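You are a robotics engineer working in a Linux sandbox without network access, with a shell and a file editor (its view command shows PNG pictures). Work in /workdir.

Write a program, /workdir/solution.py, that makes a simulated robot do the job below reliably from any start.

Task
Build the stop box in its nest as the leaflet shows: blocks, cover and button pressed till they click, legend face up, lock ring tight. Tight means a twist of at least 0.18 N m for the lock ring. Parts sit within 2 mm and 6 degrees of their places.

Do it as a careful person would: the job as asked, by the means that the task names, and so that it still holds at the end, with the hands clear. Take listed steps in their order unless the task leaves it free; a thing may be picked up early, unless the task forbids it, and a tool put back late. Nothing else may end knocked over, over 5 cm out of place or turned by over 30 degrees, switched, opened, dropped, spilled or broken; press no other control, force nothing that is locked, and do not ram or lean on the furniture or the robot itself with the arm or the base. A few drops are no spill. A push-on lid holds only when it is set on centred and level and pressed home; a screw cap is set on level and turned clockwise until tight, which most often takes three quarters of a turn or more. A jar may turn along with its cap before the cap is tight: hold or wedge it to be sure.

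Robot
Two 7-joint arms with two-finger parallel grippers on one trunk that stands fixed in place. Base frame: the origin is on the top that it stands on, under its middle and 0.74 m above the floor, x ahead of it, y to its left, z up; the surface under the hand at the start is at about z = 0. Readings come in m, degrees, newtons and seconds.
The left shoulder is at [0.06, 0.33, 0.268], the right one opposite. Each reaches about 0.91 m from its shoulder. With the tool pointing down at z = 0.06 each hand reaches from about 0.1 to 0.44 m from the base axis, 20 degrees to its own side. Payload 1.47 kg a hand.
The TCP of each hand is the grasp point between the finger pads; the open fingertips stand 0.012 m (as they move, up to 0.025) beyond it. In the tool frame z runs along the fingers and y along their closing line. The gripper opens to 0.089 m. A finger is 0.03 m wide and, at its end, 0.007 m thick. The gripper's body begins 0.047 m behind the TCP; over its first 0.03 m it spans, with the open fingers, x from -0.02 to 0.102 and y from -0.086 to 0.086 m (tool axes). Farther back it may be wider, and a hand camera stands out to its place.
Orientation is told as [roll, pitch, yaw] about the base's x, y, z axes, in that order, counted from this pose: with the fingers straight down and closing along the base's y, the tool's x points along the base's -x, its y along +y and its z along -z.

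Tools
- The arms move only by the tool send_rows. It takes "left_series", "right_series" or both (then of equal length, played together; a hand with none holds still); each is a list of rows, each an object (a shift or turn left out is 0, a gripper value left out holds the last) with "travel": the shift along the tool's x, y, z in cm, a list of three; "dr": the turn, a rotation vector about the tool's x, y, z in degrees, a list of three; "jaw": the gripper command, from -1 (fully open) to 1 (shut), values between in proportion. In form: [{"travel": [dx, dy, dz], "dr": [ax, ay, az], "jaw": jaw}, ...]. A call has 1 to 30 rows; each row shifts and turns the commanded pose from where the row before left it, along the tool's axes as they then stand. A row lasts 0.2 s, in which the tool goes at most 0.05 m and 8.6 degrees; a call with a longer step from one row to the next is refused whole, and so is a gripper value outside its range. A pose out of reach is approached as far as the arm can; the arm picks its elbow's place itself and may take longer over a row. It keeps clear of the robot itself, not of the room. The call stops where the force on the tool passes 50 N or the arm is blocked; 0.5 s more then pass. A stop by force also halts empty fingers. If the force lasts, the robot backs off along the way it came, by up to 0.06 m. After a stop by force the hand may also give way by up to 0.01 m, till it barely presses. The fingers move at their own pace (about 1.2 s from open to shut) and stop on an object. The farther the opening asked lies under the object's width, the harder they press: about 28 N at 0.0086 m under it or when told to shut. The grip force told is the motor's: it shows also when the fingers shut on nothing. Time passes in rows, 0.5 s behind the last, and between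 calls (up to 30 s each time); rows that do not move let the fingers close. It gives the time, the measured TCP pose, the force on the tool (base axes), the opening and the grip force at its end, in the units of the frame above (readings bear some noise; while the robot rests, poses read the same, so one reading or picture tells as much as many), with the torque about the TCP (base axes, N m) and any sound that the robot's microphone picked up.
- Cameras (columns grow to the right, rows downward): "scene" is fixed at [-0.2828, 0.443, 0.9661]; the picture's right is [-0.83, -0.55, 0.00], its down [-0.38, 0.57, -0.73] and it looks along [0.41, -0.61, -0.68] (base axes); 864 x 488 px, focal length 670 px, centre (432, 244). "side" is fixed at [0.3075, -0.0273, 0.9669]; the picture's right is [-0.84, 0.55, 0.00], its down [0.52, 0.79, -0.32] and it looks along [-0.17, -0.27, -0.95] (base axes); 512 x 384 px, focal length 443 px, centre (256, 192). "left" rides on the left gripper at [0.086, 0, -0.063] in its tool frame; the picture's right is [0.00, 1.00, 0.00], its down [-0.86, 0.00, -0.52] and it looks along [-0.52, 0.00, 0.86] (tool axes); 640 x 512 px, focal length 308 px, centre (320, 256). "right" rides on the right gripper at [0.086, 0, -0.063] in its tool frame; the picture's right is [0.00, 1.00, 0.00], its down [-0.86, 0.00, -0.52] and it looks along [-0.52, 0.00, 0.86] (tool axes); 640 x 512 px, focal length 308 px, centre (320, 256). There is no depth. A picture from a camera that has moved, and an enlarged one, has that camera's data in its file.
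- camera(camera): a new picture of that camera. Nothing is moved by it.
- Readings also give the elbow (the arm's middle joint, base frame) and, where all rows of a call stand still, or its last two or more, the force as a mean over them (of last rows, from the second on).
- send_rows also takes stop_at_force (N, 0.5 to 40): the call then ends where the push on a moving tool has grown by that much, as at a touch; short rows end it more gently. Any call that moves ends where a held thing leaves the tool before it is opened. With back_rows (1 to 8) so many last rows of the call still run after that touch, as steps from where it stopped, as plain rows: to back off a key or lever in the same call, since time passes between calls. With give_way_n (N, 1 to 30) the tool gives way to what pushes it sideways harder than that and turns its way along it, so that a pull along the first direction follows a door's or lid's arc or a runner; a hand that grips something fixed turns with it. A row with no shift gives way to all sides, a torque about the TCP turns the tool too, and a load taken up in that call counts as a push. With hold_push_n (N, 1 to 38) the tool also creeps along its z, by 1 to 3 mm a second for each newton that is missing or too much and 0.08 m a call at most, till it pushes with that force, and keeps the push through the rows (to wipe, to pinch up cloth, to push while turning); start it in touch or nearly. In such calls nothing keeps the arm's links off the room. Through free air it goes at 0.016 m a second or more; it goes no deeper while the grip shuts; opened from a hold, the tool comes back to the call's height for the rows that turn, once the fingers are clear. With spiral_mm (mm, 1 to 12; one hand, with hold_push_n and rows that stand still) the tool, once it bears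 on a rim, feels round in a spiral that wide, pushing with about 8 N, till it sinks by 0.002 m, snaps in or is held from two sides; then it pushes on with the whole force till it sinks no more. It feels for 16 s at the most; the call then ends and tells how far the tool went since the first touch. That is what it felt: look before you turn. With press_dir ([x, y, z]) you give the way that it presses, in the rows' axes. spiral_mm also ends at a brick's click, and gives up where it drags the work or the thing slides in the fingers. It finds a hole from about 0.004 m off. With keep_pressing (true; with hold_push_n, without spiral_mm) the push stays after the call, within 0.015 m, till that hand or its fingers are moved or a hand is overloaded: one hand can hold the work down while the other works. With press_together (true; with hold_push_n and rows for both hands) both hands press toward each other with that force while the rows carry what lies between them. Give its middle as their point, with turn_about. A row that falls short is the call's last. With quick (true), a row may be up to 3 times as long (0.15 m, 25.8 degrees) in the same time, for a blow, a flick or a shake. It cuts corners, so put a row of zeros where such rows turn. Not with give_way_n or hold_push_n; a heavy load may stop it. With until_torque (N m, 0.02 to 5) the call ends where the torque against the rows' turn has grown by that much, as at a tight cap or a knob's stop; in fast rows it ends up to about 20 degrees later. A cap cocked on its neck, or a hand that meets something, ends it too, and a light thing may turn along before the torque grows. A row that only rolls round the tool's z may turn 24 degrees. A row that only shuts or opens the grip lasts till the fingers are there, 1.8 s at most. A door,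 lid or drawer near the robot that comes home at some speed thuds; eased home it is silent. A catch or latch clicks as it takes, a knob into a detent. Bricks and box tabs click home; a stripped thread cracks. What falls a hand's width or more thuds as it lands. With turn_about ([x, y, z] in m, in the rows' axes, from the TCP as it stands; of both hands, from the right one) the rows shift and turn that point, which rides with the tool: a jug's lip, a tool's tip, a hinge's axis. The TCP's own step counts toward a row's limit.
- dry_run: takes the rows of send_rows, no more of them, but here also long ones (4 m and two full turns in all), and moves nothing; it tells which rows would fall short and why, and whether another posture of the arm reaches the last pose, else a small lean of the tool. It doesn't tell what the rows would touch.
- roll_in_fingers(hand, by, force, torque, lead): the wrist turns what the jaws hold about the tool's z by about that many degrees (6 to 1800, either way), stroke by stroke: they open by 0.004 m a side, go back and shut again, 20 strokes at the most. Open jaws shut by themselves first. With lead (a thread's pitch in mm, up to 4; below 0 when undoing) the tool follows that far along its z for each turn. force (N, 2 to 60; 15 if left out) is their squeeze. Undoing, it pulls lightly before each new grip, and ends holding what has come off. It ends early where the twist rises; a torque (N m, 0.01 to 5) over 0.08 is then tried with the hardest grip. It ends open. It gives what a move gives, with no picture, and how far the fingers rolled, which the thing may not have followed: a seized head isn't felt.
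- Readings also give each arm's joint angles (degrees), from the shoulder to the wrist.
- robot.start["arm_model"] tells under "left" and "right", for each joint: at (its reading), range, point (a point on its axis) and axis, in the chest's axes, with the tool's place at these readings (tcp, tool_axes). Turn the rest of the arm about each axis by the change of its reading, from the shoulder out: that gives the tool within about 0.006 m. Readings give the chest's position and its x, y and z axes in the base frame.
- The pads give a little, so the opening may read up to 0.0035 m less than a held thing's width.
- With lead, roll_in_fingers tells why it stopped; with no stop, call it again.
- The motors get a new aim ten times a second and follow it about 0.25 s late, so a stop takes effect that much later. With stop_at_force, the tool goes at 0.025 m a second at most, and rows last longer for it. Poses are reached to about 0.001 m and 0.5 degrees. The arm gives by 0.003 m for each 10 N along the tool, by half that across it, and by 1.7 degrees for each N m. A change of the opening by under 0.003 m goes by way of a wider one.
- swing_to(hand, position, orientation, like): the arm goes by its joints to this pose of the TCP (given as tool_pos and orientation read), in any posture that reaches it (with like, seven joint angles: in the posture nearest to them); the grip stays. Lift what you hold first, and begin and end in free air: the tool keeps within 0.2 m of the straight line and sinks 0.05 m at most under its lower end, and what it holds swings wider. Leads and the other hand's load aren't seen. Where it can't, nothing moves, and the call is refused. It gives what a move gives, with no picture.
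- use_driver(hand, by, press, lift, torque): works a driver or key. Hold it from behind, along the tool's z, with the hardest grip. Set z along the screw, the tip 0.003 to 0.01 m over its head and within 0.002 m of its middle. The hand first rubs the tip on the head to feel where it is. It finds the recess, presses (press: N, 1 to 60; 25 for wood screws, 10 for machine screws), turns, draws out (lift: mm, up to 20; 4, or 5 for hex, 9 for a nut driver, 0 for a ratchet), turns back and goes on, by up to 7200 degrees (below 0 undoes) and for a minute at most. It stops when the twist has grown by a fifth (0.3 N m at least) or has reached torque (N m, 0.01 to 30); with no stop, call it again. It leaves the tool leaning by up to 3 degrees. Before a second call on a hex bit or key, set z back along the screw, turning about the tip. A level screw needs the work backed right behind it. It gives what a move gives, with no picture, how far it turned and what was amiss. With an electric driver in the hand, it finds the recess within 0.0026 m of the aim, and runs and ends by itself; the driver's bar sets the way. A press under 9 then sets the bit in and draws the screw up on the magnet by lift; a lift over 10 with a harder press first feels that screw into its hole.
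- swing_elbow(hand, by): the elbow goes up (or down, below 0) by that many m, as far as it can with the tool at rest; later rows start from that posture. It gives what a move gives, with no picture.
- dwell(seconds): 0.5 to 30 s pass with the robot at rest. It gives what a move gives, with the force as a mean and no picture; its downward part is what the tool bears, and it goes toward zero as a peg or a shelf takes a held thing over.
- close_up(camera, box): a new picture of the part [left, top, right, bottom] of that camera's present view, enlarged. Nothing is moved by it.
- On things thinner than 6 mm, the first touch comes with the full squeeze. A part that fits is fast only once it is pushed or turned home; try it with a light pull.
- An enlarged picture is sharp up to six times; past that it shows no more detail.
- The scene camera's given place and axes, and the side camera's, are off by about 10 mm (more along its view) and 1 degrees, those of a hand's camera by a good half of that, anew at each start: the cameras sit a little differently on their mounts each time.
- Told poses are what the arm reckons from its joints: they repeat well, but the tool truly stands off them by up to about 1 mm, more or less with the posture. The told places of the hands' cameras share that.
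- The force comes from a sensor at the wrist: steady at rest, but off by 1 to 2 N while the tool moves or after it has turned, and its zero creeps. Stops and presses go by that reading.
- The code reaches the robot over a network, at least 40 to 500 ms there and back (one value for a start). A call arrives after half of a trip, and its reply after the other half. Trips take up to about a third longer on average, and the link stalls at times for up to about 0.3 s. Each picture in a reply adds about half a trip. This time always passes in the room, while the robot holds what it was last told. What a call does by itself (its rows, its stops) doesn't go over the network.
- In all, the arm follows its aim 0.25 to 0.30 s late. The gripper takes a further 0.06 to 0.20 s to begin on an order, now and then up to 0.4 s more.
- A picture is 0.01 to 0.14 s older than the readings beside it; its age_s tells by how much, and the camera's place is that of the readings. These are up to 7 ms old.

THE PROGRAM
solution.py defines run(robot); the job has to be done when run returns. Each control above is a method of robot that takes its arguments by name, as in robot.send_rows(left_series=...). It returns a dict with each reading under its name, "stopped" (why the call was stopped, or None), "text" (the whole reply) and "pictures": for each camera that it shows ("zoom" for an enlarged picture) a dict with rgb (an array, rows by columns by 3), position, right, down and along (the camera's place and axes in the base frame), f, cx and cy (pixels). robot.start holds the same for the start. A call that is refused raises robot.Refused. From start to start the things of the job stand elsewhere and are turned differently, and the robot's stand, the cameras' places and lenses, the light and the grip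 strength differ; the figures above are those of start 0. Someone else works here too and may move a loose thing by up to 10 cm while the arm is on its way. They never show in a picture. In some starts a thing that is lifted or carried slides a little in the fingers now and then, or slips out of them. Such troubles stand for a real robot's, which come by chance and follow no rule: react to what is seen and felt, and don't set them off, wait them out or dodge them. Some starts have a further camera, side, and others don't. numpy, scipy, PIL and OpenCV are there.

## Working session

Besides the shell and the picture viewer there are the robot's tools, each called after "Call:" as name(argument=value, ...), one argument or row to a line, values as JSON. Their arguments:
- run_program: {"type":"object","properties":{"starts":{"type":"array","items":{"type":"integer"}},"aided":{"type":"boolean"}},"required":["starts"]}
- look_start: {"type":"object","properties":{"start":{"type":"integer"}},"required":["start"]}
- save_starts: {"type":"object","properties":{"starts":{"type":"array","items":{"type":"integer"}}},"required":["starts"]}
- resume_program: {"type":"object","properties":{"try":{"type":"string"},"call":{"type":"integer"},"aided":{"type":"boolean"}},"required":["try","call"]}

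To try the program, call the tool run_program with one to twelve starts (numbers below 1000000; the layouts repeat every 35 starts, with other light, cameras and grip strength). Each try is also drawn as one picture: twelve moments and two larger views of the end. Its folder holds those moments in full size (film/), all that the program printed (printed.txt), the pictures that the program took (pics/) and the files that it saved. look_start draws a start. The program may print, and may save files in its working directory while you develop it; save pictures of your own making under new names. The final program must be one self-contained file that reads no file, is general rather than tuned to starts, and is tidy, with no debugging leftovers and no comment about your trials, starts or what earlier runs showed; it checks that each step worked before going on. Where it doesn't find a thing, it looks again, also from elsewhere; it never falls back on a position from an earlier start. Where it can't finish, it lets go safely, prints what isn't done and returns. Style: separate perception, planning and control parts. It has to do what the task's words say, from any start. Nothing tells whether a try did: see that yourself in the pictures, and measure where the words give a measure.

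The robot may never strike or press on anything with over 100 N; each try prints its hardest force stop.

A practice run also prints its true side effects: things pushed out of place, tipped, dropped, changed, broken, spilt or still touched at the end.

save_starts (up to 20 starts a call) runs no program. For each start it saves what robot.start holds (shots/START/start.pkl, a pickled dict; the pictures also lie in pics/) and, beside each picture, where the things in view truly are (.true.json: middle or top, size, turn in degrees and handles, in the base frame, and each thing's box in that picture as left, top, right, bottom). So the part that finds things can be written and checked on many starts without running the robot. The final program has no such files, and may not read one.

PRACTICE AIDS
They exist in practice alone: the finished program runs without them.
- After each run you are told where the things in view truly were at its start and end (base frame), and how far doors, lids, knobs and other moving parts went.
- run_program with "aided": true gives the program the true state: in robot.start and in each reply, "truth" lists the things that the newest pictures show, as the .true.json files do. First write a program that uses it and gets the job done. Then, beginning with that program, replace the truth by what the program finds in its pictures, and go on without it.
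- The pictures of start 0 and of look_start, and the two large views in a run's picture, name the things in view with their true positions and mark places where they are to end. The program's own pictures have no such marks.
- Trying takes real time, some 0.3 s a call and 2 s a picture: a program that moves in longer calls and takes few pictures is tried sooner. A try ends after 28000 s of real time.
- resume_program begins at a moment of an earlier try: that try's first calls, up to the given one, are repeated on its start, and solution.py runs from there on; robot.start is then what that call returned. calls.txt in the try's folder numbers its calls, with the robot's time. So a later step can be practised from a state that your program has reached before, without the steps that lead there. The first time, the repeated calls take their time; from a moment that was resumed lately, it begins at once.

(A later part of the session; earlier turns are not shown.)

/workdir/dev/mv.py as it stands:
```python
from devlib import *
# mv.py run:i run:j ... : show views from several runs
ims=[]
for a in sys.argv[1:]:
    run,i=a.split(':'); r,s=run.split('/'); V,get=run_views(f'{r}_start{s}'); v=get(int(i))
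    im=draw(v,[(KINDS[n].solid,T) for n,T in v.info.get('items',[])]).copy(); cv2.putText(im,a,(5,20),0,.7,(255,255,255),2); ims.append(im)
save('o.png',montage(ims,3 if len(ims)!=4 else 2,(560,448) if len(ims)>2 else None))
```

Call:
run_program(
  starts=[188,190,193,196,197,199,200,201,203,204,207,210],
  aided=true,
)

```text
start 188: the program ran to its end; ended at 874 s after 698 calls; force stops 0; side effects: none; picture: runs/051_start188/film.png
truly, at the start (base frame, m): cable gland middle [0.415, -0.449, 0.01], turned 143.0 degrees; legend plate middle [0.358, -0.06, 0.018], turned -90.0 degrees; stop box cover middle [0.216, -0.34, 0.031], turned 14.0 degrees; lock ring middle [0.322, -0.581, 0.005], turned -43.0 degrees; mushroom button middle [0.194, -0.578, 0.014], turned -103.0 degrees; red contact block middle [0.171, -0.247, 0.022], turned -128.0 degrees; green contact block middle [0.401, -0.164, 0.022], turned 54.0 degrees; red contact block middle [0.369, -0.257, 0.022], turned 50.0 degrees; worn brake disc middle [0.283, 0.09, 0.008], turned -80.0 degrees; leaflet middle [0.601, -0.32, 0.133], turned -87.0 degrees; joint cover middle [0.323, 0.225, 0.083], turned -90.0 degrees; stop box base middle [0.333, -0.365, 0.021], turned -90.0 degrees; leaflet middle [0.622, 0.295, 0.133], turned -90.0 degrees
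truly, at the end (base frame, m): cable gland middle [0.333, -0.41, 0.025], turned -90.0 degrees; legend plate middle [0.333, -0.365, 0.064], turned -90.0 degrees; stop box cover middle [0.333, -0.365, 0.06], turned 0.0 degrees; lock ring middle [0.333, -0.365, 0.07], turned -126.0 degrees; mushroom button middle [0.333, -0.365, 0.093], turned -178.0 degrees; green contact block middle [0.333, -0.365, 0.032], turned -90.0 degrees; red contact block middle [0.333, -0.381, 0.032], turned -91.0 degrees; stop box base middle [0.333, -0.365, 0.021], turned -90.0 degrees; leaflet middle [0.601, -0.32, 0.133], turned -87.0 degrees; joint cover middle [0.323, 0.225, 0.083], turned -90.0 degrees
Trying again: the red block slipped out of the fingers.
Trying again: the gland slipped out of the fingers.
Trying again: the ring slipped out of the fingers.

start 190: the program ran to its end; ended at 811 s after 684 calls; force stops 0; side effects: none; picture: runs/051_start190/film.png
truly, at the start (base frame, m): cable gland middle [0.309, -0.196, 0.01], turned 89.0 degrees; legend plate middle [0.308, 0.19, 0.018], turned -90.0 degrees; stop box cover middle [0.291, -0.301, 0.031], turned 26.0 degrees; lock ring middle [0.393, -0.151, 0.005], turned -153.0 degrees; mushroom button middle [0.225, 0.033, 0.014], turned -46.0 degrees; red contact block middle [0.204, 0.138, 0.022], turned 72.0 degrees; green contact block middle [0.373, -0.057, 0.022], turned -167.0 degrees; red contact block middle [0.277, 0.271, 0.022], turned -37.0 degrees; safety goggles middle [0.468, -0.63, 0.257], turned -80.0 degrees; leaflet middle [0.567, -0.142, 0.133], turned -92.0 degrees; top tool cabinet drawer middle [0.366, -0.78, 0.123], slid to 0.0 (shut 0.0, open 0.375); stop box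 base middle [0.283, -0.115, 0.021], turned -90.0 degrees; second tool cabinet drawer middle [0.366, -0.78, 0.015], slid to 0.0 (shut 0.0, open 0.375)
truly, at the end (base frame, m): cable gland middle [0.282, -0.16, 0.025], turned -90.0 degrees; legend plate middle [0.283, -0.115, 0.064], turned -91.0 degrees; stop box cover middle [0.283, -0.115, 0.06], turned 0.0 degrees; lock ring middle [0.283, -0.115, 0.07], turned 151.0 degrees; mushroom button middle [0.283, -0.115, 0.093], turned -60.0 degrees; red contact block middle [0.283, -0.099, 0.032], turned -90.0 degrees; green contact block middle [0.283, -0.115, 0.032], turned -90.0 degrees; red contact block middle [0.283, -0.131, 0.032], turned 90.0 degrees; stop box base middle [0.283, -0.115, 0.021], turned -90.0 degrees; joint cover middle [0.273, 0.475, 0.083], turned -90.0 degrees; leaflet middle [0.567, -0.142, 0.133], turned -92.0 degrees; leaflet middle [0.572, 0.545, 0.133], turned -90.0 degrees; worn brake disc middle [0.233, 0.34, 0.008], turned -80.0 degrees
truly, parts that move: top tool cabinet drawer slides from 0 (shut) to 375 (open) mm: 0 at the start, 0 to 0 on the way, 0 at the end; second tool cabinet drawer slides from 0 (shut) to 375 (open) mm: 0 at the start, 0 to 0 on the way, 0 at the end
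Trying again: the red block slipped out of the fingers.
Trying again: the gland slipped out of the fingers.
Trying again: the ring slipped out of the fingers.

start 193: the program ran to its end; ended at 1716 s after 1195 calls; force stops 0; side effects: none; picture: runs/051_start193/film.png
truly, at the start (base frame, m): cable gland middle [0.205, -0.295, 0.01], turned 9.0 degrees; legend plate middle [0.358, -0.06, 0.018], turned -90.0 degrees; stop box cover middle [0.335, -0.228, 0.031], turned -144.0 degrees; lock ring middle [0.206, -0.371, 0.005], turned 134.0 degrees; mushroom button middle [0.463, -0.231, 0.014], turned 23.0 degrees; red contact block middle [0.477, -0.145, 0.022], turned -29.0 degrees; green contact block middle [0.516, 0.023, 0.022], turned 73.0 degrees; red contact block middle [0.197, -0.24, 0.022], turned 22.0 degrees; stop box base middle [0.333, -0.365, 0.021], turned -90.0 degrees; worn brake disc middle [0.283, 0.09, 0.008], turned -80.0 degrees; joint cover middle [0.323, 0.225, 0.083], turned -90.0 degrees; leaflet middle [0.623, -0.289, 0.133], turned -90.0 degrees
truly, at the end (base frame, m): cable gland middle [0.333, -0.409, 0.025], turned -90.0 degrees; legend plate middle [0.333, -0.365, 0.064], turned -90.0 degrees; stop box cover middle [0.333, -0.365, 0.06], turned 180.0 degrees; lock ring middle [0.333, -0.365, 0.07], turned -129.0 degrees; mushroom button middle [0.333, -0.364, 0.093], turned -159.0 degrees; red contact block middle [0.333, -0.349, 0.032], turned -90.0 degrees; green contact block middle [0.333, -0.365, 0.032], turned 90.0 degrees; red contact block middle [0.333, -0.381, 0.032], turned -90.0 degrees; stop box base middle [0.333, -0.365, 0.021], turned -90.0 degrees; leaflet middle [0.623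, -0.289, 0.133], turned -90.0 degrees; joint cover middle [0.323, 0.225, 0.083], turned -90.0 degrees
Trying again: the red block slipped out of the fingers.
Trying again: the red block slipped out of the fingers.
Trying again: the fingers did not get hold of the red block.
Trying again: the gland slipped out of the fingers.
Trying again: the gland slipped out of the fingers.
Trying again: the ring slipped out of the fingers.
Trying again: the ring slipped out of the fingers.
Trying again: the ring slipped out of the fingers.

start 196: the program ran to its end; ended at 901 s after 750 calls; force stops 0; side effects: none; picture: runs/051_start196/film.png
truly, at the start (base frame, m): cable gland middle [0.366, -0.209, 0.01], turned -144.0 degrees; legend plate middle [0.358, -0.06, 0.018], turned -90.0 degrees; stop box cover middle [0.281, -0.231, 0.031], turned 18.0 degrees; lock ring middle [0.414, -0.472, 0.005], turned 12.0 degrees; mushroom button middle [0.23, -0.54, 0.014], turned 77.0 degrees; red contact block middle [0.21, -0.404, 0.022], turned 30.0 degrees; green contact block middle [0.128, -0.063, 0.022], turned 173.0 degrees; red contact block middle [0.296, -0.086, 0.022], turned -33.0 degrees; leaflet middle [0.611, -0.235, 0.133], turned -92.0 degrees; stop box base middle [0.333, -0.365, 0.021], turned -90.0 degrees; worn brake disc middle [0.283, 0.09, 0.008], turned -80.0 degrees; joint cover middle [0.323, 0.225, 0.083], turned -90.0 degrees; safety goggles middle [0.518, -0.88, 0.257], turned -80.0 degrees
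truly, at the end (base frame, m): cable gland middle [0.332, -0.41, 0.025], turned -91.0 degrees; legend plate middle [0.333, -0.365, 0.064], turned -91.0 degrees; stop box cover middle [0.333, -0.365, 0.06], turned -1.0 degrees; lock ring middle [0.333, -0.365, 0.07], turned 23.0 degrees; mushroom button middle [0.333, -0.365, 0.093], turned 102.0 degrees; green contact block middle [0.333, -0.365, 0.032], turned 89.0 degrees; red contact block middle [0.333, -0.381, 0.032], turned 89.0 degrees; stop box base middle [0.333, -0.365, 0.021], turned -91.0 degrees; leaflet middle [0.611, -0.235, 0.133], turned -92.0 degrees; joint cover middle [0.323, 0.225, 0.083], turned -90.0 degrees
Trying again: the red block slipped out of the fingers.
Trying again: the fingers did not get hold of the red block.
Trying again: the gland slipped out of the fingers.
Trying again: the ring slipped out of the fingers.
Trying again: the fingers did not get hold of the ring.
Trying again: the fingers did not get hold of the ring.
Trying again: the fingers did not get hold of the ring.

start 197: the program ran to its end; ended at 506 s after 383 calls; force stops 0; side effects: sb box tipped; sb box is still touched; picture: runs/051_start197/film.png
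truly, at the start (base frame, m): cable gland middle [0.226, -0.388, 0.01], turned -85.0 degrees; legend plate middle [0.358, -0.06, 0.018], turned -90.0 degrees; stop box cover middle [0.364, -0.585, 0.031], turned 20.0 degrees; lock ring middle [0.412, -0.376, 0.005], turned 127.0 degrees; mushroom button middle [0.38, -0.483, 0.014], turned -59.0 degrees; red contact block middle [0.169, -0.454, 0.022], turned -170.0 degrees; green contact block middle [0.337, -0.184, 0.022], turned -103.0 degrees; red contact block middle [0.245, -0.251, 0.022], turned 170.0 degrees; leaflet middle [0.589, -0.261, 0.133], turned -88.0 degrees; joint cover middle [0.323, 0.225, 0.083], turned -90.0 degrees; worn brake disc middle [0.283, 0.09, 0.008], turned -80.0 degrees; leaflet middle [0.622, 0.295, 0.133], turned -90.0 degrees; stop box base middle [0.333, -0.365, 0.021], turned -90.0 degrees
truly, at the end (base frame, m): cable gland middle [0.226, -0.388, 0.01], turned -85.0 degrees; legend plate middle [0.358, -0.06, 0.018], turned -90.0 degrees; stop box cover middle [0.364, -0.585, 0.031], turned 20.0 degrees; lock ring middle [0.412, -0.376, 0.005], turned 127.0 degrees; mushroom button middle [0.38, -0.483, 0.014], turned -59.0 degrees; red contact block middle [0.412, -0.211, 0.249], turned -60.0 degrees; green contact block middle [0.337, -0.184, 0.022], turned -103.0 degrees; red contact block middle [0.245, -0.251, 0.022], turned 170.0 degrees; stop box base middle [0.423, -0.218, 0.258], turned 123.0 degrees; leaflet middle [0.589, -0.261, 0.133], turned -88.0 degrees; joint cover middle [0.323, 0.225, 0.083], turned -90.0 degrees; worn brake disc middle [0.283, 0.09, 0.008], turned -80.0 degrees
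Trying again: the red block slipped out of the fingers.
Trying again: the fingers did not get hold of the red block.
Trying again: the fingers did not get hold of the red block.
Trying again: the fingers did not get hold of the red block.
Trying again: the fingers did not get hold of the red block.
Trying again: the fingers did not get hold of the red block.
Stopped: the red block was not found. Not done: red block, green block, red block, gland, cover, legend, ring, button.

start 199: the program ran to its end; ended at 926 s after 754 calls; force stops 0; side effects: none; picture: runs/051_start199/film.png
truly, at the start (base frame, m): cable gland middle [0.307, -0.228, 0.01], turned 163.0 degrees; legend plate middle [0.358, -0.06, 0.018], turned -90.0 degrees; stop box cover middle [0.407, -0.513, 0.031], turned -76.0 degrees; lock ring middle [0.394, -0.218, 0.005], turned 175.0 degrees; mushroom button middle [0.212, -0.249, 0.014], turned 91.0 degrees; red contact block middle [0.227, -0.079, 0.022], turned 54.0 degrees; green contact block middle [0.169, -0.112, 0.022], turned 36.0 degrees; red contact block middle [0.38, -0.134, 0.022], turned 45.0 degrees; stop box base middle [0.333, -0.365, 0.021], turned -90.0 degrees; joint cover middle [0.323, 0.225, 0.083], turned -90.0 degrees; leaflet middle [0.595, -0.274, 0.133], turned -93.0 degrees; worn brake disc middle [0.283, 0.09, 0.008], turned -80.0 degrees; leaflet middle [0.622, 0.295, 0.133], turned -90.0 degrees
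truly, at the end (base frame, m): cable gland middle [0.333, -0.41, 0.025], turned -91.0 degrees; legend plate middle [0.333, -0.365, 0.064], turned -91.0 degrees; stop box cover middle [0.333, -0.365, 0.06], turned -1.0 degrees; lock ring middle [0.333, -0.365, 0.07], turned 120.0 degrees; mushroom button middle [0.333, -0.365, 0.093], turned 57.0 degrees; red contact block middle [0.333, -0.349, 0.032], turned -91.0 degrees; green contact block middle [0.333, -0.365, 0.032], turned -91.0 degrees; red contact block middle [0.333, -0.381, 0.032], turned -91.0 degrees; stop box base middle [0.333, -0.365, 0.021], turned -91.0 degrees; leaflet middle [0.595, -0.274, 0.133], turned -93.0 degrees; joint cover middle [0.323, 0.225, 0.083], turned -90.0 degrees
Trying again: the red block slipped out of the fingers.
Trying again: the fingers did not get hold of the red block.
Trying again: the gland slipped out of the fingers.
Trying again: the ring slipped out of the fingers.

start 200: the program ran to its end; ended at 1099 s after 854 calls; force stops 0; side effects: none; picture: runs/051_start200/film.png
truly, at the start (base frame, m): cable gland middle [0.457, -0.148, 0.01], turned -174.0 degrees; legend plate middle [0.358, -0.06, 0.018], turned -90.0 degrees; stop box cover middle [0.212, -0.294, 0.031], turned -63.0 degrees; lock ring middle [0.2, -0.566, 0.005], turned -22.0 degrees; mushroom button middle [0.381, -0.486, 0.014], turned -75.0 degrees; red contact block middle [0.252, -0.138, 0.022], turned 71.0 degrees; green contact block middle [0.408, -0.313, 0.022], turned -106.0 degrees; red contact block middle [0.303, -0.224, 0.022], turned 77.0 degrees; stop box base middle [0.333, -0.365, 0.021], turned -90.0 degrees; joint cover middle [0.323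, 0.225, 0.083], turned -90.0 degrees; safety goggles middle [0.518, -0.88, 0.257], turned -80.0 degrees; worn brake disc middle [0.283, 0.09, 0.008], turned -80.0 degrees; leaflet middle [0.603, -0.307, 0.133], turned -90.0 degrees; leaflet middle [0.622, 0.295, 0.133], turned -90.0 degrees
truly, at the end (base frame, m): cable gland middle [0.332, -0.41, 0.025], turned -91.0 degrees; legend plate middle [0.333, -0.365, 0.064], turned -91.0 degrees; stop box cover middle [0.333, -0.365, 0.06], turned -91.0 degrees; lock ring middle [0.333, -0.365, 0.07], turned -16.0 degrees; mushroom button middle [0.333, -0.365, 0.093], turned -45.0 degrees; red contact block middle [0.333, -0.381, 0.032], turned -90.0 degrees; green contact block middle [0.333, -0.365, 0.032], turned 89.0 degrees; red contact block middle [0.333, -0.349, 0.032], turned -91.0 degrees; stop box base middle [0.333, -0.365, 0.021], turned -91.0 degrees; leaflet middle [0.603, -0.307, 0.133], turned -90.0 degrees; joint cover middle [0.323, 0.225, 0.083], turned -90.0 degrees
Trying again: the red block slipped out of the fingers.
Trying again: the fingers did not get hold of the gland.
Trying again: the gland slipped out of the fingers.
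Trying again: the ring slipped out of the fingers.

start 201: the program ran to its end; ended at 905 s after 736 calls; force stops 0; side effects: none; picture: runs/051_start201/film.png
truly, at the start (base frame, m): cable gland middle [0.211, -0.408, 0.01], turned -129.0 degrees; legend plate middle [0.358, -0.06, 0.018], turned -90.0 degrees; stop box cover middle [0.144, -0.527, 0.031], turned 31.0 degrees; lock ring middle [0.431, -0.455, 0.005], turned -128.0 degrees; mushroom button middle [0.331, -0.511, 0.014], turned 143.0 degrees; red contact block middle [0.372, -0.241, 0.022], turned -143.0 degrees; green contact block middle [0.198, -0.028, 0.022], turned 44.0 degrees; red contact block middle [0.223, 0.023, 0.022], turned -80.0 degrees; worn brake disc middle [0.283, 0.09, 0.008], turned -80.0 degrees; joint cover middle [0.323, 0.225, 0.083], turned -90.0 degrees; leaflet middle [0.606, -0.261, 0.133], turned -85.0 degrees
truly, at the end (base frame, m): cable gland middle [0.333, -0.41, 0.025], turned -91.0 degrees; legend plate middle [0.333, -0.365, 0.064], turned -91.0 degrees; stop box cover middle [0.333, -0.365, 0.06], turned 179.0 degrees; lock ring middle [0.333, -0.365, 0.07], turned -108.0 degrees; mushroom button middle [0.333, -0.365, 0.093], turned 171.0 degrees; red contact block middle [0.333, -0.381, 0.032], turned 90.0 degrees; green contact block middle [0.333, -0.365, 0.032], turned -91.0 degrees; red contact block middle [0.333, -0.349, 0.032], turned 89.0 degrees; stop box base middle [0.333, -0.365, 0.021], turned -91.0 degrees; leaflet middle [0.606, -0.261, 0.133], turned -85.0 degrees; joint cover middle [0.323, 0.225, 0.083], turned -90.0 degrees
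Trying again: the red block slipped out of the fingers.
Trying again: the gland slipped out of the fingers.
Trying again: the gland slipped out of the fingers.
Trying again: the ring slipped out of the fingers.

start 203: the program ran to its end; ended at 964 s after 867 calls; force stops 0; side effects: none; picture: runs/051_start203/film.png
truly, at the start (base frame, m): cable gland middle [0.236, -0.295, 0.01], turned 114.0 degrees; legend plate middle [0.358, -0.06, 0.018], turned -90.0 degrees; stop box cover middle [0.317, -0.542, 0.031], turned -132.0 degrees; lock ring middle [0.475, -0.531, 0.005], turned -128.0 degrees; mushroom button middle [0.416, -0.452, 0.014], turned 77.0 degrees; red contact block middle [0.187, -0.281, 0.022], turned -172.0 degrees; green contact block middle [0.454, -0.228, 0.022], turned 75.0 degrees; red contact block middle [0.164, -0.213, 0.022], turned -88.0 degrees; leaflet middle [0.611, -0.247, 0.133], turned -96.0 degrees; stop box base middle [0.333, -0.365, 0.021], turned -90.0 degrees; joint cover middle [0.323, 0.225, 0.083], turned -90.0 degrees; leaflet middle [0.622, 0.295, 0.133], turned -90.0 degrees
truly, at the end (base frame, m): cable gland middle [0.333, -0.41, 0.025], turned -90.0 degrees; legend plate middle [0.358, -0.06, 0.018], turned -90.0 degrees; stop box cover middle [0.259, -0.661, 0.014], turned 167.0 degrees; lock ring middle [0.475, -0.531, 0.005], turned -128.0 degrees; mushroom button middle [0.416, -0.452, 0.014], turned 77.0 degrees; red contact block middle [0.333, -0.349, 0.032], turned 90.0 degrees; green contact block middle [0.333, -0.365, 0.032], turned -90.0 degrees; red contact block middle [0.333, -0.381, 0.032], turned 90.0 degrees; worn brake disc middle [0.283, 0.09,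 0.008], turned -80.0 degrees; leaflet middle [0.611, -0.247, 0.133], turned -96.0 degrees; joint cover middle [0.323, 0.225, 0.083], turned -90.0 degrees; stop box base middle [0.333, -0.365, 0.021], turned -90.0 degrees
Trying again: the red block slipped out of the fingers.
Trying again: the red block slipped out of the fingers.
Trying again: the gland slipped out of the fingers.
Trying again: the cover slipped out of the fingers.
Stopped: the cover was not found. Not done: cover, legend, ring, button.

start 204: the program ran to its end; ended at 995 s after 779 calls; force stops 0; side effects: none; picture: runs/051_start204/film.png
truly, at the start (base frame, m): cable gland middle [0.324, -0.158, 0.01], turned 41.0 degrees; legend plate middle [0.358, -0.06, 0.018], turned -90.0 degrees; stop box cover middle [0.24, -0.252, 0.031], turned 94.0 degrees; lock ring middle [0.303, -0.556, 0.005], turned -167.0 degrees; mushroom button middle [0.208, -0.511, 0.014], turned -136.0 degrees; red contact block middle [0.403, -0.275, 0.022], turned -97.0 degrees; green contact block middle [0.139, -0.103, 0.022], turned 110.0 degrees; red contact block middle [0.398, -0.21, 0.022], turned 171.0 degrees; stop box base middle [0.333, -0.365, 0.021], turned -90.0 degrees; leaflet middle [0.577, -0.39, 0.133], turned -99.0 degrees; worn brake disc middle [0.283, 0.09, 0.008], turned -80.0 degrees; joint cover middle [0.323, 0.225, 0.083], turned -90.0 degrees; leaflet middle [0.622, 0.295, 0.133], turned -90.0 degrees
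truly, at the end (base frame, m): cable gland middle [0.332, -0.41, 0.025], turned -91.0 degrees; legend plate middle [0.333, -0.365, 0.064], turned -91.0 degrees; stop box cover middle [0.333, -0.365, 0.06], turned 90.0 degrees; lock ring middle [0.333, -0.365, 0.07], turned -142.0 degrees; mushroom button middle [0.333, -0.365, 0.093], turned -178.0 degrees; red contact block middle [0.333, -0.349, 0.032], turned -90.0 degrees; green contact block middle [0.333, -0.365, 0.032], turned 90.0 degrees; red contact block middle [0.333, -0.381, 0.032], turned -90.0 degrees; stop box base middle [0.333, -0.365, 0.021], turned -91.0 degrees; leaflet middle [0.577, -0.39, 0.133], turned -99.0 degrees; joint cover middle [0.323, 0.225, 0.083], turned -90.0 degrees
Trying again: the red block slipped out of the fingers.
Trying again: the gland slipped out of the fingers.
Trying again: the ring slipped out of the fingers.
Trying again: the button is no longer where it was.

start 207: the program ran to its end; ended at 1289 s after 861 calls; force stops 0; side effects: none; picture: runs/051_start207/film.png
truly, at the start (base frame, m): cable gland middle [0.196, -0.306, 0.01], turned -58.0 degrees; legend plate middle [0.358, -0.06, 0.018], turned -90.0 degrees; stop box cover middle [0.233, -0.51, 0.031], turned 2.0 degrees; lock ring middle [0.266, -0.153, 0.005], turned 84.0 degrees; mushroom button middle [0.342, -0.254, 0.014], turned -108.0 degrees; red contact block middle [0.264, -0.055, 0.022], turned -65.0 degrees; green contact block middle [0.351, -0.12, 0.022], turned 45.0 degrees; red contact block middle [0.437, -0.392, 0.022], turned 29.0 degrees; stop box base middle [0.333, -0.365, 0.021], turned -90.0 degrees; leaflet middle [0.568, -0.201, 0.133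], turned -90.0 degrees; joint cover middle [0.323, 0.225, 0.083], turned -90.0 degrees; worn brake disc middle [0.283, 0.09, 0.008], turned -80.0 degrees; leaflet middle [0.622, 0.295, 0.133], turned -90.0 degrees
truly, at the end (base frame, m): cable gland middle [0.332, -0.41, 0.025], turned -91.0 degrees; legend plate middle [0.333, -0.365, 0.064], turned -91.0 degrees; stop box cover middle [0.333, -0.365, 0.06], turned 89.0 degrees; lock ring middle [0.333, -0.365, 0.07], turned 30.0 degrees; mushroom button middle [0.333, -0.365, 0.093], turned -153.0 degrees; red contact block middle [0.333, -0.381, 0.032], turned 89.0 degrees; green contact block middle [0.333, -0.365, 0.032], turned -91.0 degrees; red contact block middle [0.333, -0.349, 0.032], turned 89.0 degrees; stop box base middle [0.333, -0.365, 0.021], turned -91.0 degrees; leaflet middle [0.568, -0.201, 0.133], turned -90.0 degrees; joint cover middle [0.323, 0.225, 0.083], turned -90.0 degrees
Trying again: the red block slipped out of the fingers.
Trying again: the gland slipped out of the fingers.
Trying again: the ring slipped out of the fingers.

start 210: the program ran to its end; ended at 661 s after 564 calls; force stops 0; side effects: none; picture: runs/051_start210/film.png
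truly, at the start (base frame, m): cable gland middle [0.176, -0.045, 0.01], turned -157.0 degrees; legend plate middle [0.308, -0.06, 0.018], turned -90.0 degrees; stop box cover middle [0.198, -0.572, 0.031], turned 65.0 degrees; lock ring middle [0.346, -0.152, 0.005], turned 32.0 degrees; mushroom button middle [0.166, -0.233, 0.014], turned 140.0 degrees; red contact block middle [0.219, -0.1, 0.022], turned 74.0 degrees; green contact block middle [0.384, -0.247, 0.022], turned 71.0 degrees; red contact block middle [0.422, -0.38, 0.022], turned -62.0 degrees; leaflet middle [0.571, -0.2, 0.133], turned -89.0 degrees; stop box base middle [0.283, -0.365, 0.021], turned -90.0 degrees; worn brake disc middle [0.233, 0.09, 0.008], turned -80.0 degrees; joint cover middle [0.273, 0.225, 0.083], turned -90.0 degrees; safety goggles middle [0.468, -0.88, 0.257], turned -80.0 degrees; leaflet middle [0.572, 0.295, 0.133], turned -90.0 degrees
truly, at the end (base frame, m): cable gland middle [0.283, -0.41, 0.025], turned -91.0 degrees; legend plate middle [0.283, -0.365, 0.064], turned -91.0 degrees; stop box cover middle [0.283, -0.365, 0.06], turned -1.0 degrees; lock ring middle [0.283, -0.365, 0.07], turned -35.0 degrees; mushroom button middle [0.283, -0.365, 0.093], turned 80.0 degrees; red contact block middle [0.283, -0.381, 0.032], turned -91.0 degrees; green contact block middle [0.283, -0.365, 0.032], turned -91.0 degrees; red contact block middle [0.283, -0.349, 0.032], turned 89.0 degrees; stop box base middle [0.283, -0.365, 0.021], turned -91.0 degrees; leaflet middle [0.571, -0.2, 0.133], turned -89.0 degrees; joint cover middle [0.273, 0.225, 0.083], turned -90.0 degrees
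Trying again: the red block slipped out of the fingers.
Trying again: the gland slipped out of the fingers.
Trying again: the ring slipped out of the fingers.
```

```bash
cd /workdir; grep -v "^view\|^   option\|^   marks\|^thing" runs/051_start197/log.txt | sed -n '/^STEP red/,$p' | awk '/^GRASP/{print; n=0; p=1; next} /^MISHAP|^PUT/{for(i=(n>6?n-6:0);i<n;i++)print b[i]; print; p=0; next} /^locate|^truth|^insert|^HEAVY|^NOT/{print} p{b[n++]=$0}' | cut -c1-170 | head -80
```

```text
GRASP red block right [ 170.08 -454.08    0.     -3.  ] lean 0 tool [ 169.68 -461.81   48.87  -93.  ] tilt 15 12 28 False cost 5
truth red block err [0.33 0.44 0.  ] yaw -0.1 tilt 0 lean 0.0 [0.0, 0.044]
GRASP red block right [ 169.33 -453.56    0.      9.88] lean 0 tool [ 170.65 -461.18   48.87  -80.12] tilt 15 12 28 False cost 5
truth red block err [ 0.28 -0.05  0.  ] yaw -0.1 tilt 0 lean 0.0 [0.0, 0.044]
    71.4 r swing 0 [ 230.4 -440.4  150.4  -20. ] F [-0.1  0.1 -0.6] tz 0.0 gap 12.0 21.7 J [-37   0 161  -9]
    72.6 r swing 0 [ 230.3 -530.8  149.8  -20.2] F [-0.4  0.  -1.2] tz 0.0 gap 12.0 22.2 J [-24  -1 152 -20]
    74.0 r send_ 3 [ 231.  -530.5   93.4  -20.2] F [-0.4 -0.1 -0.9] tz 0.0 gap 12.0 22.2 J [-16  -2 156 -19]
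    76.5 r send_ 8 [ 231.  -530.5   56.1  -20.2] F [ 0.  -0.5  0.6] tz -0.02 gap 12.0 22.0 J [ -9  -2 158 -18]
    78.4 r send_ 9 [ 231.  -530.4   48.1  -20.2] F [ 0.  -0.3  0.2] tz -0.01 gap 12.0 21.9 J [ -8  -2 158 -17] stopped in row 6 (right hand): the force on the tool change
    79.7 r send_ 1 [ 231.  -530.4   48.1  -20.2] F [ 0.3 -0.3 -0.1] tz -0.01 gap 28.0 0.0 J [ -8  -2 158 -17]
PUT ASIDE [ 224.11 -527.87    0.03   69.8 ] lean 0 True
GRASP red block right [ 224.11 -527.87    0.     69.8 ] lean 0 tool [ 226.53 -521.3    54.36   69.8 ] tilt 0 34 49 True cost -15
truth red block err [-0.05 -0.11 -0.  ] yaw -0.2 tilt 0 lean 0.0 [0.0, 0.044]
    107.7 r send_ 1 [ 342.2 -364.   152.5  -80.8] F [0.3 0.  0.1] tz -0.04 gap 40.0 0.2 J [-23   6 151  85]
    108.5 r send_ 1 [ 342.2 -364.   152.5  -80.8] F [ 0.3 -0.2 -0.3] tz -0.04 gap 40.0 0.1 J [-23   6 151  85]
    110.0 r send_ 1 [ 342.2 -364.   152.5  -80.8] F [ 0.6 -0.1 -0.3] tz -0.04 gap 0.0 20.2 J [-23   6 151  85]
    111.0 r send_ 1 [ 342.2 -364.   152.5  -80.8] F [ 0.6 -0.2  0. ] tz -0.05 gap 0.0 20.2 J [-23   6 151  85]
    112.5 r send_ 1 [ 342.2 -364.   152.4  -80.8] F [ 0.3 -0.3  0. ] tz -0.05 gap 38.0 0.1 J [-23   6 151  85]
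SLIPPED red block
MISHAP the red block slipped out of the fingers
locate red block 1.73 flat 0.75 [ 333.11 -352.14   25.15] lean 90.2 180.0
truth red block err [-3.89 -0.14  0.15] yaw 54.8 tilt 90 lean 90.2 [0.019, 0.031]
GRASP red block right [ 355.1  -352.52   25.24  -96.19] lean 90 tool [ 333.03 -352.14   42.89  -90.98] tilt 0 43 51 False cost 107
    152.6 r swing 0 [ 332.5 -352.3  149.6  -90.8] F [-0.2 -0.6  0. ] tz -0.02 gap 51.6 0.2 J [-35   1 161  86]
    154.2 r send_ 3 [ 332.3 -351.8   97.5  -90.8] F [ 0.3 -0.5  0. ] tz -0.02 gap 51.6 0.1 J [-27   1 166  86]
    161.8 r dwell 0 [ 332.3 -352.    97.7  -90.8] F [-0.4 -0.6 -0.1] tz -0.02 gap 51.6 0.1 J [-27   1 166  86]
    162.8 r send_ 1 [ 332.3 -352.    97.7  -90.8] F [-0.4 -0.6 -0.1] tz -0.02 gap 51.6 0.1 J [-27   1 166  86]
    165.6 r send_ 13 [ 333.6 -352.1   58.5  -90.8] F [0.2 0.1 1.7] tz 0.01 gap 51.6 0.2 J [-18   2 168  86] stopped in row 11 (right hand): the force on the tool changed 
    166.9 r send_ 3 [ 331.9 -352.1   97.6  -91.3] F [0.7 0.4 0.1] tz -0.01 gap 51.6 0.1 J [-27   2 166  85]
MISHAP the fingers did not get hold of the red block
locate red block 1.69 flat 0.76 [ 333.51 -352.13   25.51] lean 90.9 180.0
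truth red block err [-3.49 -0.13  0.51] yaw -58.6 tilt 90 lean 90.9 [0.019, 0.031]
GRASP red block left [ 355.51 -352.48   25.86  -47.6 ] lean 91 tool [ 324.26 -351.74   40.5   179.34] tilt 15 34 50 False cost 97
    215.9 l dwell 0 [ 306.2 -350.6   95.7  179.4] F [ 0.3 -0.2  0. ] tz 0.0 gap 50.0 0.1 J [  58    1   52 -100]
    216.8 l send_ 1 [ 306.2 -350.6   95.7  179.4] F [0.3 0.1 0. ] tz -0.01 gap 50.0 0.1 J [  58    1   52 -100]
    219.9 l send_ 12 [ 324.4 -351.6   41.3  179.5] F [ 0.7 -0.3 -0.4] tz 0.04 gap 50.0 0.3 J [  64    1   50 -100]
    221.2 l send_ 1 [ 324.6 -352.3   41.6  179.7] F [ 0.5 -2.8  0.3] tz 0.1 gap 43.6 25.3 J [  64    1   50 -100]
    222.6 l send_ 1 [ 324.9 -351.4   40.1  179.4] F [ 1.9 -0.1 -0.5] tz 0.08 gap 49.6 0.3 J [  64    1   50 -100]
    224.9 l send_ 4 [ 306.5 -350.    94.6  179.3] F [ 0.3 -0.2 -0.3] tz 0.02 gap 50.0 0.1 J [  58    1   53 -100]
MISHAP the fingers did not get hold of the red block
locate red block 1.69 flat 0.75 [ 335.93 -352.15   25.74] lean 89.4 180.0
truth red block err [-0.07 -0.15  0.74] yaw 72.9 tilt 90 lean 89.4 [0.019, 0.031]
GRASP red block right [ 313.93 -351.79   25.5    82.94] lean 89 tool [ 337.44 -353.5    38.85    0.69] tilt 16 34 50 False cost 89
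    273.9 r dwell 0 [ 355.2 -359.4   93.7    0.7] F [0.9 0.2 0.1] tz 0.02 gap 50.4 0.0 J [ -8   3 148 -12]
    274.8 r send_ 1 [ 355.2 -359.4   93.7    0.7] F [ 0.7 -0.1  0.2] tz 0.01 gap 50.4 0.2 J [ -8   3 148 -12]
    278.1 r send_ 13 [ 337.1 -354.1   38.8    0.7] F [-0.9  0.1  0.9] tz -0.03 gap 50.4 0.1 J [ -2   3 154 -12]
    279.4 r send_ 1 [ 337.7 -354.1   39.5    0.7] F [ 0.  -0.6  2. ] tz 0.0 gap 45.6 25.4 J [ -2   3 154 -12]
    280.7 r send_ 1 [ 337.1 -353.9   38.6    0.7] F [-0.3  0.4  1.4] tz -0.02 gap 50.4 0.2 J [ -2   3 154 -12]
    282.2 r send_ 4 [ 355.4 -359.2   94.     0.6] F [ 0.1  0.2 -0.3] tz 0.01 gap 50.4 0.1 J [ -8   2 148 -11]
MISHAP the fingers did not get hold of the red block
locate red block 1.69 flat 0.73 [ 332.19 -352.23   25.33] lean 90.4 180.0
truth red block err [-3.81 -0.23  0.33] yaw 71.1 tilt 90 lean 90.4 [0.019, 0.031]
GRASP red block right [ 354.19 -352.6    25.48   80.13] lean 90 tool [ 321.19 -352.57   37.69   -0.95] tilt 2 34 50 False cost 112
    328.8 r swing 0 [ 320.4 -354.5  149.6   -0.8] F [0.  0.2 0.4] tz 0.0 gap 50.0 0.0 J [-37   0 163  -8]
    330.2 r send_ 3 [ 321.2 -355.    92.2   -0.8] F [0.2 0.1 0.2] tz -0.01 gap 50.0 0.0 J [-28   0 168  -9]
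    340.1 r dwell 0 [ 321.2 -355.    92.5   -0.8] F [0.1 0.  0.1] tz 0.0 gap 50.0 0.1 J [-28   0 168  -9]
    341.0 r send_ 1 [ 321.2 -355.    92.5   -0.8] F [0.  0.2 0.1] tz -0.01 gap 50.0 0.0 J [-28   0 168  -9]
    344.2 r send_ 12 [ 321.6 -353.    43.    -0.8] F [0.2 0.5 1.1] tz -0.01 gap 50.0 0.1 J [-16  -1 170 -10] stopped in row 12 (right hand): the force on the tool changed
    345.7 r send_ 4 [ 320.2 -354.6   92.8   -0.9] F [-0.1  0.  -0.3] tz -0.01 gap 50.0 0.1 J [-29   0 168  -9]
MISHAP the fingers did not get hold of the red block
locate red block 1.70 flat 0.74 [ 332.33 -352.3    25.3 ] lean 90.4 180.0
truth red block err [-3.67 -0.3   0.3 ] yaw 64.4 tilt 90 lean 90.4 [0.019, 0.031]
GRASP red block right [ 354.33 -352.68   25.45   74.39] lean 90 tool [ 332.3  -347.85   41.87  -91.1 ] tilt 15 43 51 False cost 117
    393.7 r swing 0 [ 332.7 -329.6  149.9  -90.9] F [ 0.3 -0.1 -0.5] tz -0.01 gap 50.8 0.0 J [-33   0 160 112]
    395.1 r send_ 3 [ 332.2 -330.1   97.   -91.1] F [-0.3 -0.6 -0.3] tz 0.01 gap 50.8 0.1 J [-24   0 164 116]
    405.2 r dwell 0 [ 332.2 -329.3   97.2  -91. ] F [ 0.4 -0.2 -0.1] tz -0.02 gap 50.8 0.0 J [-24   0 165 116]
    406.1 r send_ 1 [ 332.2 -329.3   97.2  -91. ] F [ 0.1 -0.2 -0.2] tz -0.01 gap 50.8 0.0 J [-24   0 165 116]
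    409.2 r send_ 12 [ 332.1 -347.7   51.5  -91. ] F [-0.3  0.2  0.2] tz 0.0 gap 50.4 0.2 J [-15   0 167 120] stopped in row 12 (right hand): the force on the tool change
    410.7 r send_ 4 [ 332.  -329.8   96.9  -91. ] F [ 0.2 -0.1 -0.7] tz -0.01 gap 50.4 0.0 J [-25   1 165 116]
MISHAP the fingers did not get hold of the red block
locate red block 1.21 flat 0.15 [ 330.13 -349.54  110.28] lean 131.3 0.0
locate red block 1.07 flat 0.75 [ 517.76 -382.19   42.44] lean 161.9 180.0
```

```bash
cd /workdir; grep -v "^view\|^   option\|^   marks\|^thing" runs/051_start203/log.txt | sed -n '/^STEP cover/,$p' | cut -c1-150 | awk 'NR<22 || !/^    /' | head -70
```

```text
STEP cover
GRASP cover right [ 316.99 -542.85    0.     48.  ] lean 0 tool [ 316.99 -542.85   31.89   48.  ] tilt 0 68 83 True cost -15
    781.2 r send_ 2 [ 331.8 -406.2  150.2  -90.3] F [ 0.   0.1 -0.3] tz -0.01 gap 0.0 21.0 J [-33   2 160  74]
    783.4 r send_ 1 [ 332.  -406.4  150.1  -90.2] F [ 0.   0.  -0.2] tz -0.01 gap 83.7 0.1 J [-33   2 160  74]
    787.3 r swing 0 [ 316.8 -543.   149.7   47.9] F [-0.1 -0.2 -0.1] tz -0.01 gap 83.7 0.1 J [-20  -1 151 -88]
    788.5 r send_ 3 [ 317.  -543.4   86.8   47.8] F [ 0.2 -0.3 -0.2] tz -0.01 gap 83.7 0.0 J [-11  -1 155 -88]
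settle cover 0.87 [-2. -2.]
fit cover [-0.32 -0.26 -0.    0.   -0.    0.06] 1.0
truth cover err [-1.33 -0.12  2.1 ] yaw 0.1 tilt 0 lean 0.0 [0.0, 0.061]
    790.7 r dwell 0 [ 317.  -543.1   87.    47.9] F [ 0.1 -0.2  0.1] tz -0.02 gap 83.7 0.1 J [-11  -1 155 -88]
    791.5 r send_ 1 [ 314.5 -545.    87.    45.1] F [-0.1 -0.2  0. ] tz -0.01 gap 83.7 0.1 J [-11  -1 155 -85]
    794.6 r send_ 13 [ 314.6 -545.6   32.    45.1] F [0.2 0.2 0. ] tz 0.0 gap 83.7 0.0 J [ -1  -2 157 -86]
    796.0 r send_ 1 [ 314.6 -545.6   32.2   45.1] F [0.  0.  0.5] tz -0.01 gap 68.1 24.3 J [ -1  -2 157 -86]
    797.0 r send_ 2 [ 314.4 -545.3   36.4   45.1] F [-0.3 -0.2 -0.7] tz 0.0 gap 68.1 24.5 J [ -2  -2 157 -86]
    798.4 r send_ 4 [ 315.2 -545.4   87.2   45.1] F [ 0.1  0.3 -0.6] tz 0.0 gap 68.1 25.0 J [-11  -2 155 -85]
    799.6 r send_ 3 [ 314.5 -544.9  149.9   45.1] F [-0.2 -0.4 -0.8] tz 0.0 gap 68.1 24.6 J [-20  -2 151 -85]
    801.8 r swing 0 [ 335.1 -383.7  150.1    5. ] F [-0.1  0.2  0. ] tz -0.01 gap 58.5 0.1 J [-33   0 160 -16] stopped (right hand): the held thing le
    803.4 r send_ 1 [ 335.2 -383.9  150.1    5. ] F [-0.2 -0.2  0.1] tz -0.01 gap 0.0 21.5 J [-33   0 160 -16]
    805.4 r send_ 1 [ 335.2 -383.9  150.     5. ] F [-0.2 -0.2  0.1] tz -0.01 gap 72.3 0.2 J [-33   0 160 -16]
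SLIPPED cover
MISHAP the cover slipped out of the fingers
LEAD cover [ 332.86 -364.92   62.1 ]
locate cover 1.07 flat 0.90 [ 521.27 -371.01   44.74] lean 52.8 90.0
LEAD cover [ 521.27 -371.01   44.74]
locate cover 0.65 flat 0.62 [ 538.77 -357.4    33.32] lean 127.2 90.0
LEAD cover [ 527.55 -357.68   43.  ]
locate cover 0.70 flat 0.65 [ 539.1  -355.43   34.86] lean 128.4 90.0
LEAD cover [ 267.67 -665.74   39.  ]
locate cover 0.00 flat 0.69 [ 335.56 -384.01  123.4 ] lean 179.7 90.0
LEAD cover [ 543.93 -235.38   43.  ]
locate cover 0.42 flat 0.33 [ 564.98 -227.87   79.19] lean 107.5 90.0
LEAD cover [ 507.53 -358.13   39.  ]
locate cover 0.89 flat 0.68 [ 539.95 -361.65   39.6 ] lean 91.3 90.0
LEAD cover [555.37 -93.88  23.  ]
locate cover 0.00 flat 0.27 [ 335.56 -384.01  123.4 ] lean 179.7 180.0
real time 1165
```

View /workdir/runs/051_start203/film.png

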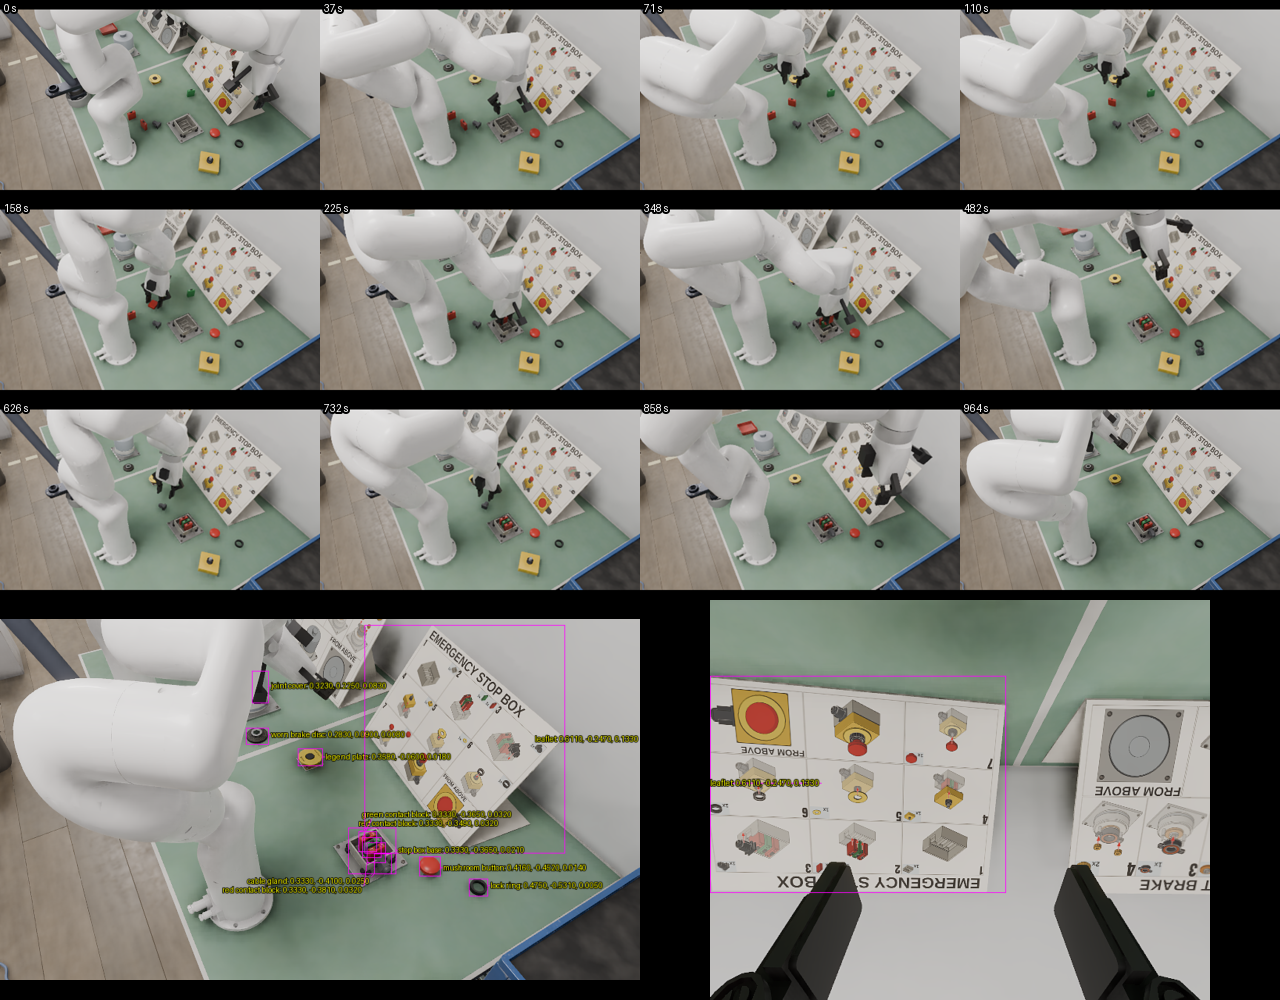

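```bash
cd /workdir; grep -n "^LEAD cover \[ 267" -B12 -A16 runs/051_start203/log.txt | grep -v "option\|marks" | cut -c1-130; grep -n "^locate" -B42 runs/051_start197/log.txt | grep "view" | head -3;  awk '$2>110 && $2<114' runs/051_start197/calls.txt; awk '$2>803 && $2<808' runs/051_start203/calls.txt
```

```text
1276-locate cover 0.70 flat 0.65 [ 539.1  -355.43   34.86] lean 128.4 90.0
1277:LEAD cover [ 267.67 -665.74   39.  ]
1278-    887.9 r send_ 5 [ 428.4 -184.9  400.3  120. ] F [0.4 0.  0. ] tz 0.0 gap 88.5 0.1 J [-14   2 111 -75]
1279-    889.0 r swing 0 [ 344.8 -149.1  400.4  120. ] F [0.1 0.6 0.2] tz -0.01 gap 88.5 0.0 J [-18   2 114 -65]
1280-    893.2 r swing 0 [ 367.2 -492.9  399.8 -120. ] F [0.  0.1 0.1] tz 0.03 gap 88.5 0.0 J [-17   1 112 115]
1281-    894.8 r send_ 5 [ 367.8 -493.2  276.7 -120. ] F [0.1 0.2 0.6] tz 0.03 gap 88.5 0.1 J [-15   0 130 125]
1282-view 88
1283-    901.9 r swing 0 [ 440.3 -566.   275.8   29.9] F [ 0.  -0.3  0. ] tz -0.02 gap 88.5 0.1 J [ 15   0  94 -44]
1284-view 89
1285-    904.7 r send_ 5 [ 440.  -566.   399.6   29.8] F [-0.1 -0.1  0. ] tz -0.01 gap 88.5 0.1 J [ 16  -1  73 -53]
1286-    906.8 r swing 0 [ 267.7 -466.   400.    90.1] F [0.  0.  0.2] tz 0.02 gap 88.5 0.0 J [-53   0 138 -87]
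1287-    908.5 r send_ 5 [ 267.8 -465.9  276.2   90. ] F [-0.2  0.   0.2] tz 0.05 gap 88.5 0.1 J [-57  -3 159 -76]
1288-view 90
102-view 13
106-view 14
110-view 15
105 111.0 s send_rows
106 112.5 s send_rows
107 112.9 s dry_run
738 803.4 s send_rows
739 805.4 s send_rows
740 805.7 s dry_run
741 807.0 s send_rows
```

```bash
cd /workdir/dev; PYTHONPATH=.:$PYTHONPATH python3 mv.py 051/203:88 051/203:89 051/203:90 051/197:13 051/197:14 051/197:15
```

```text
(no output)
```

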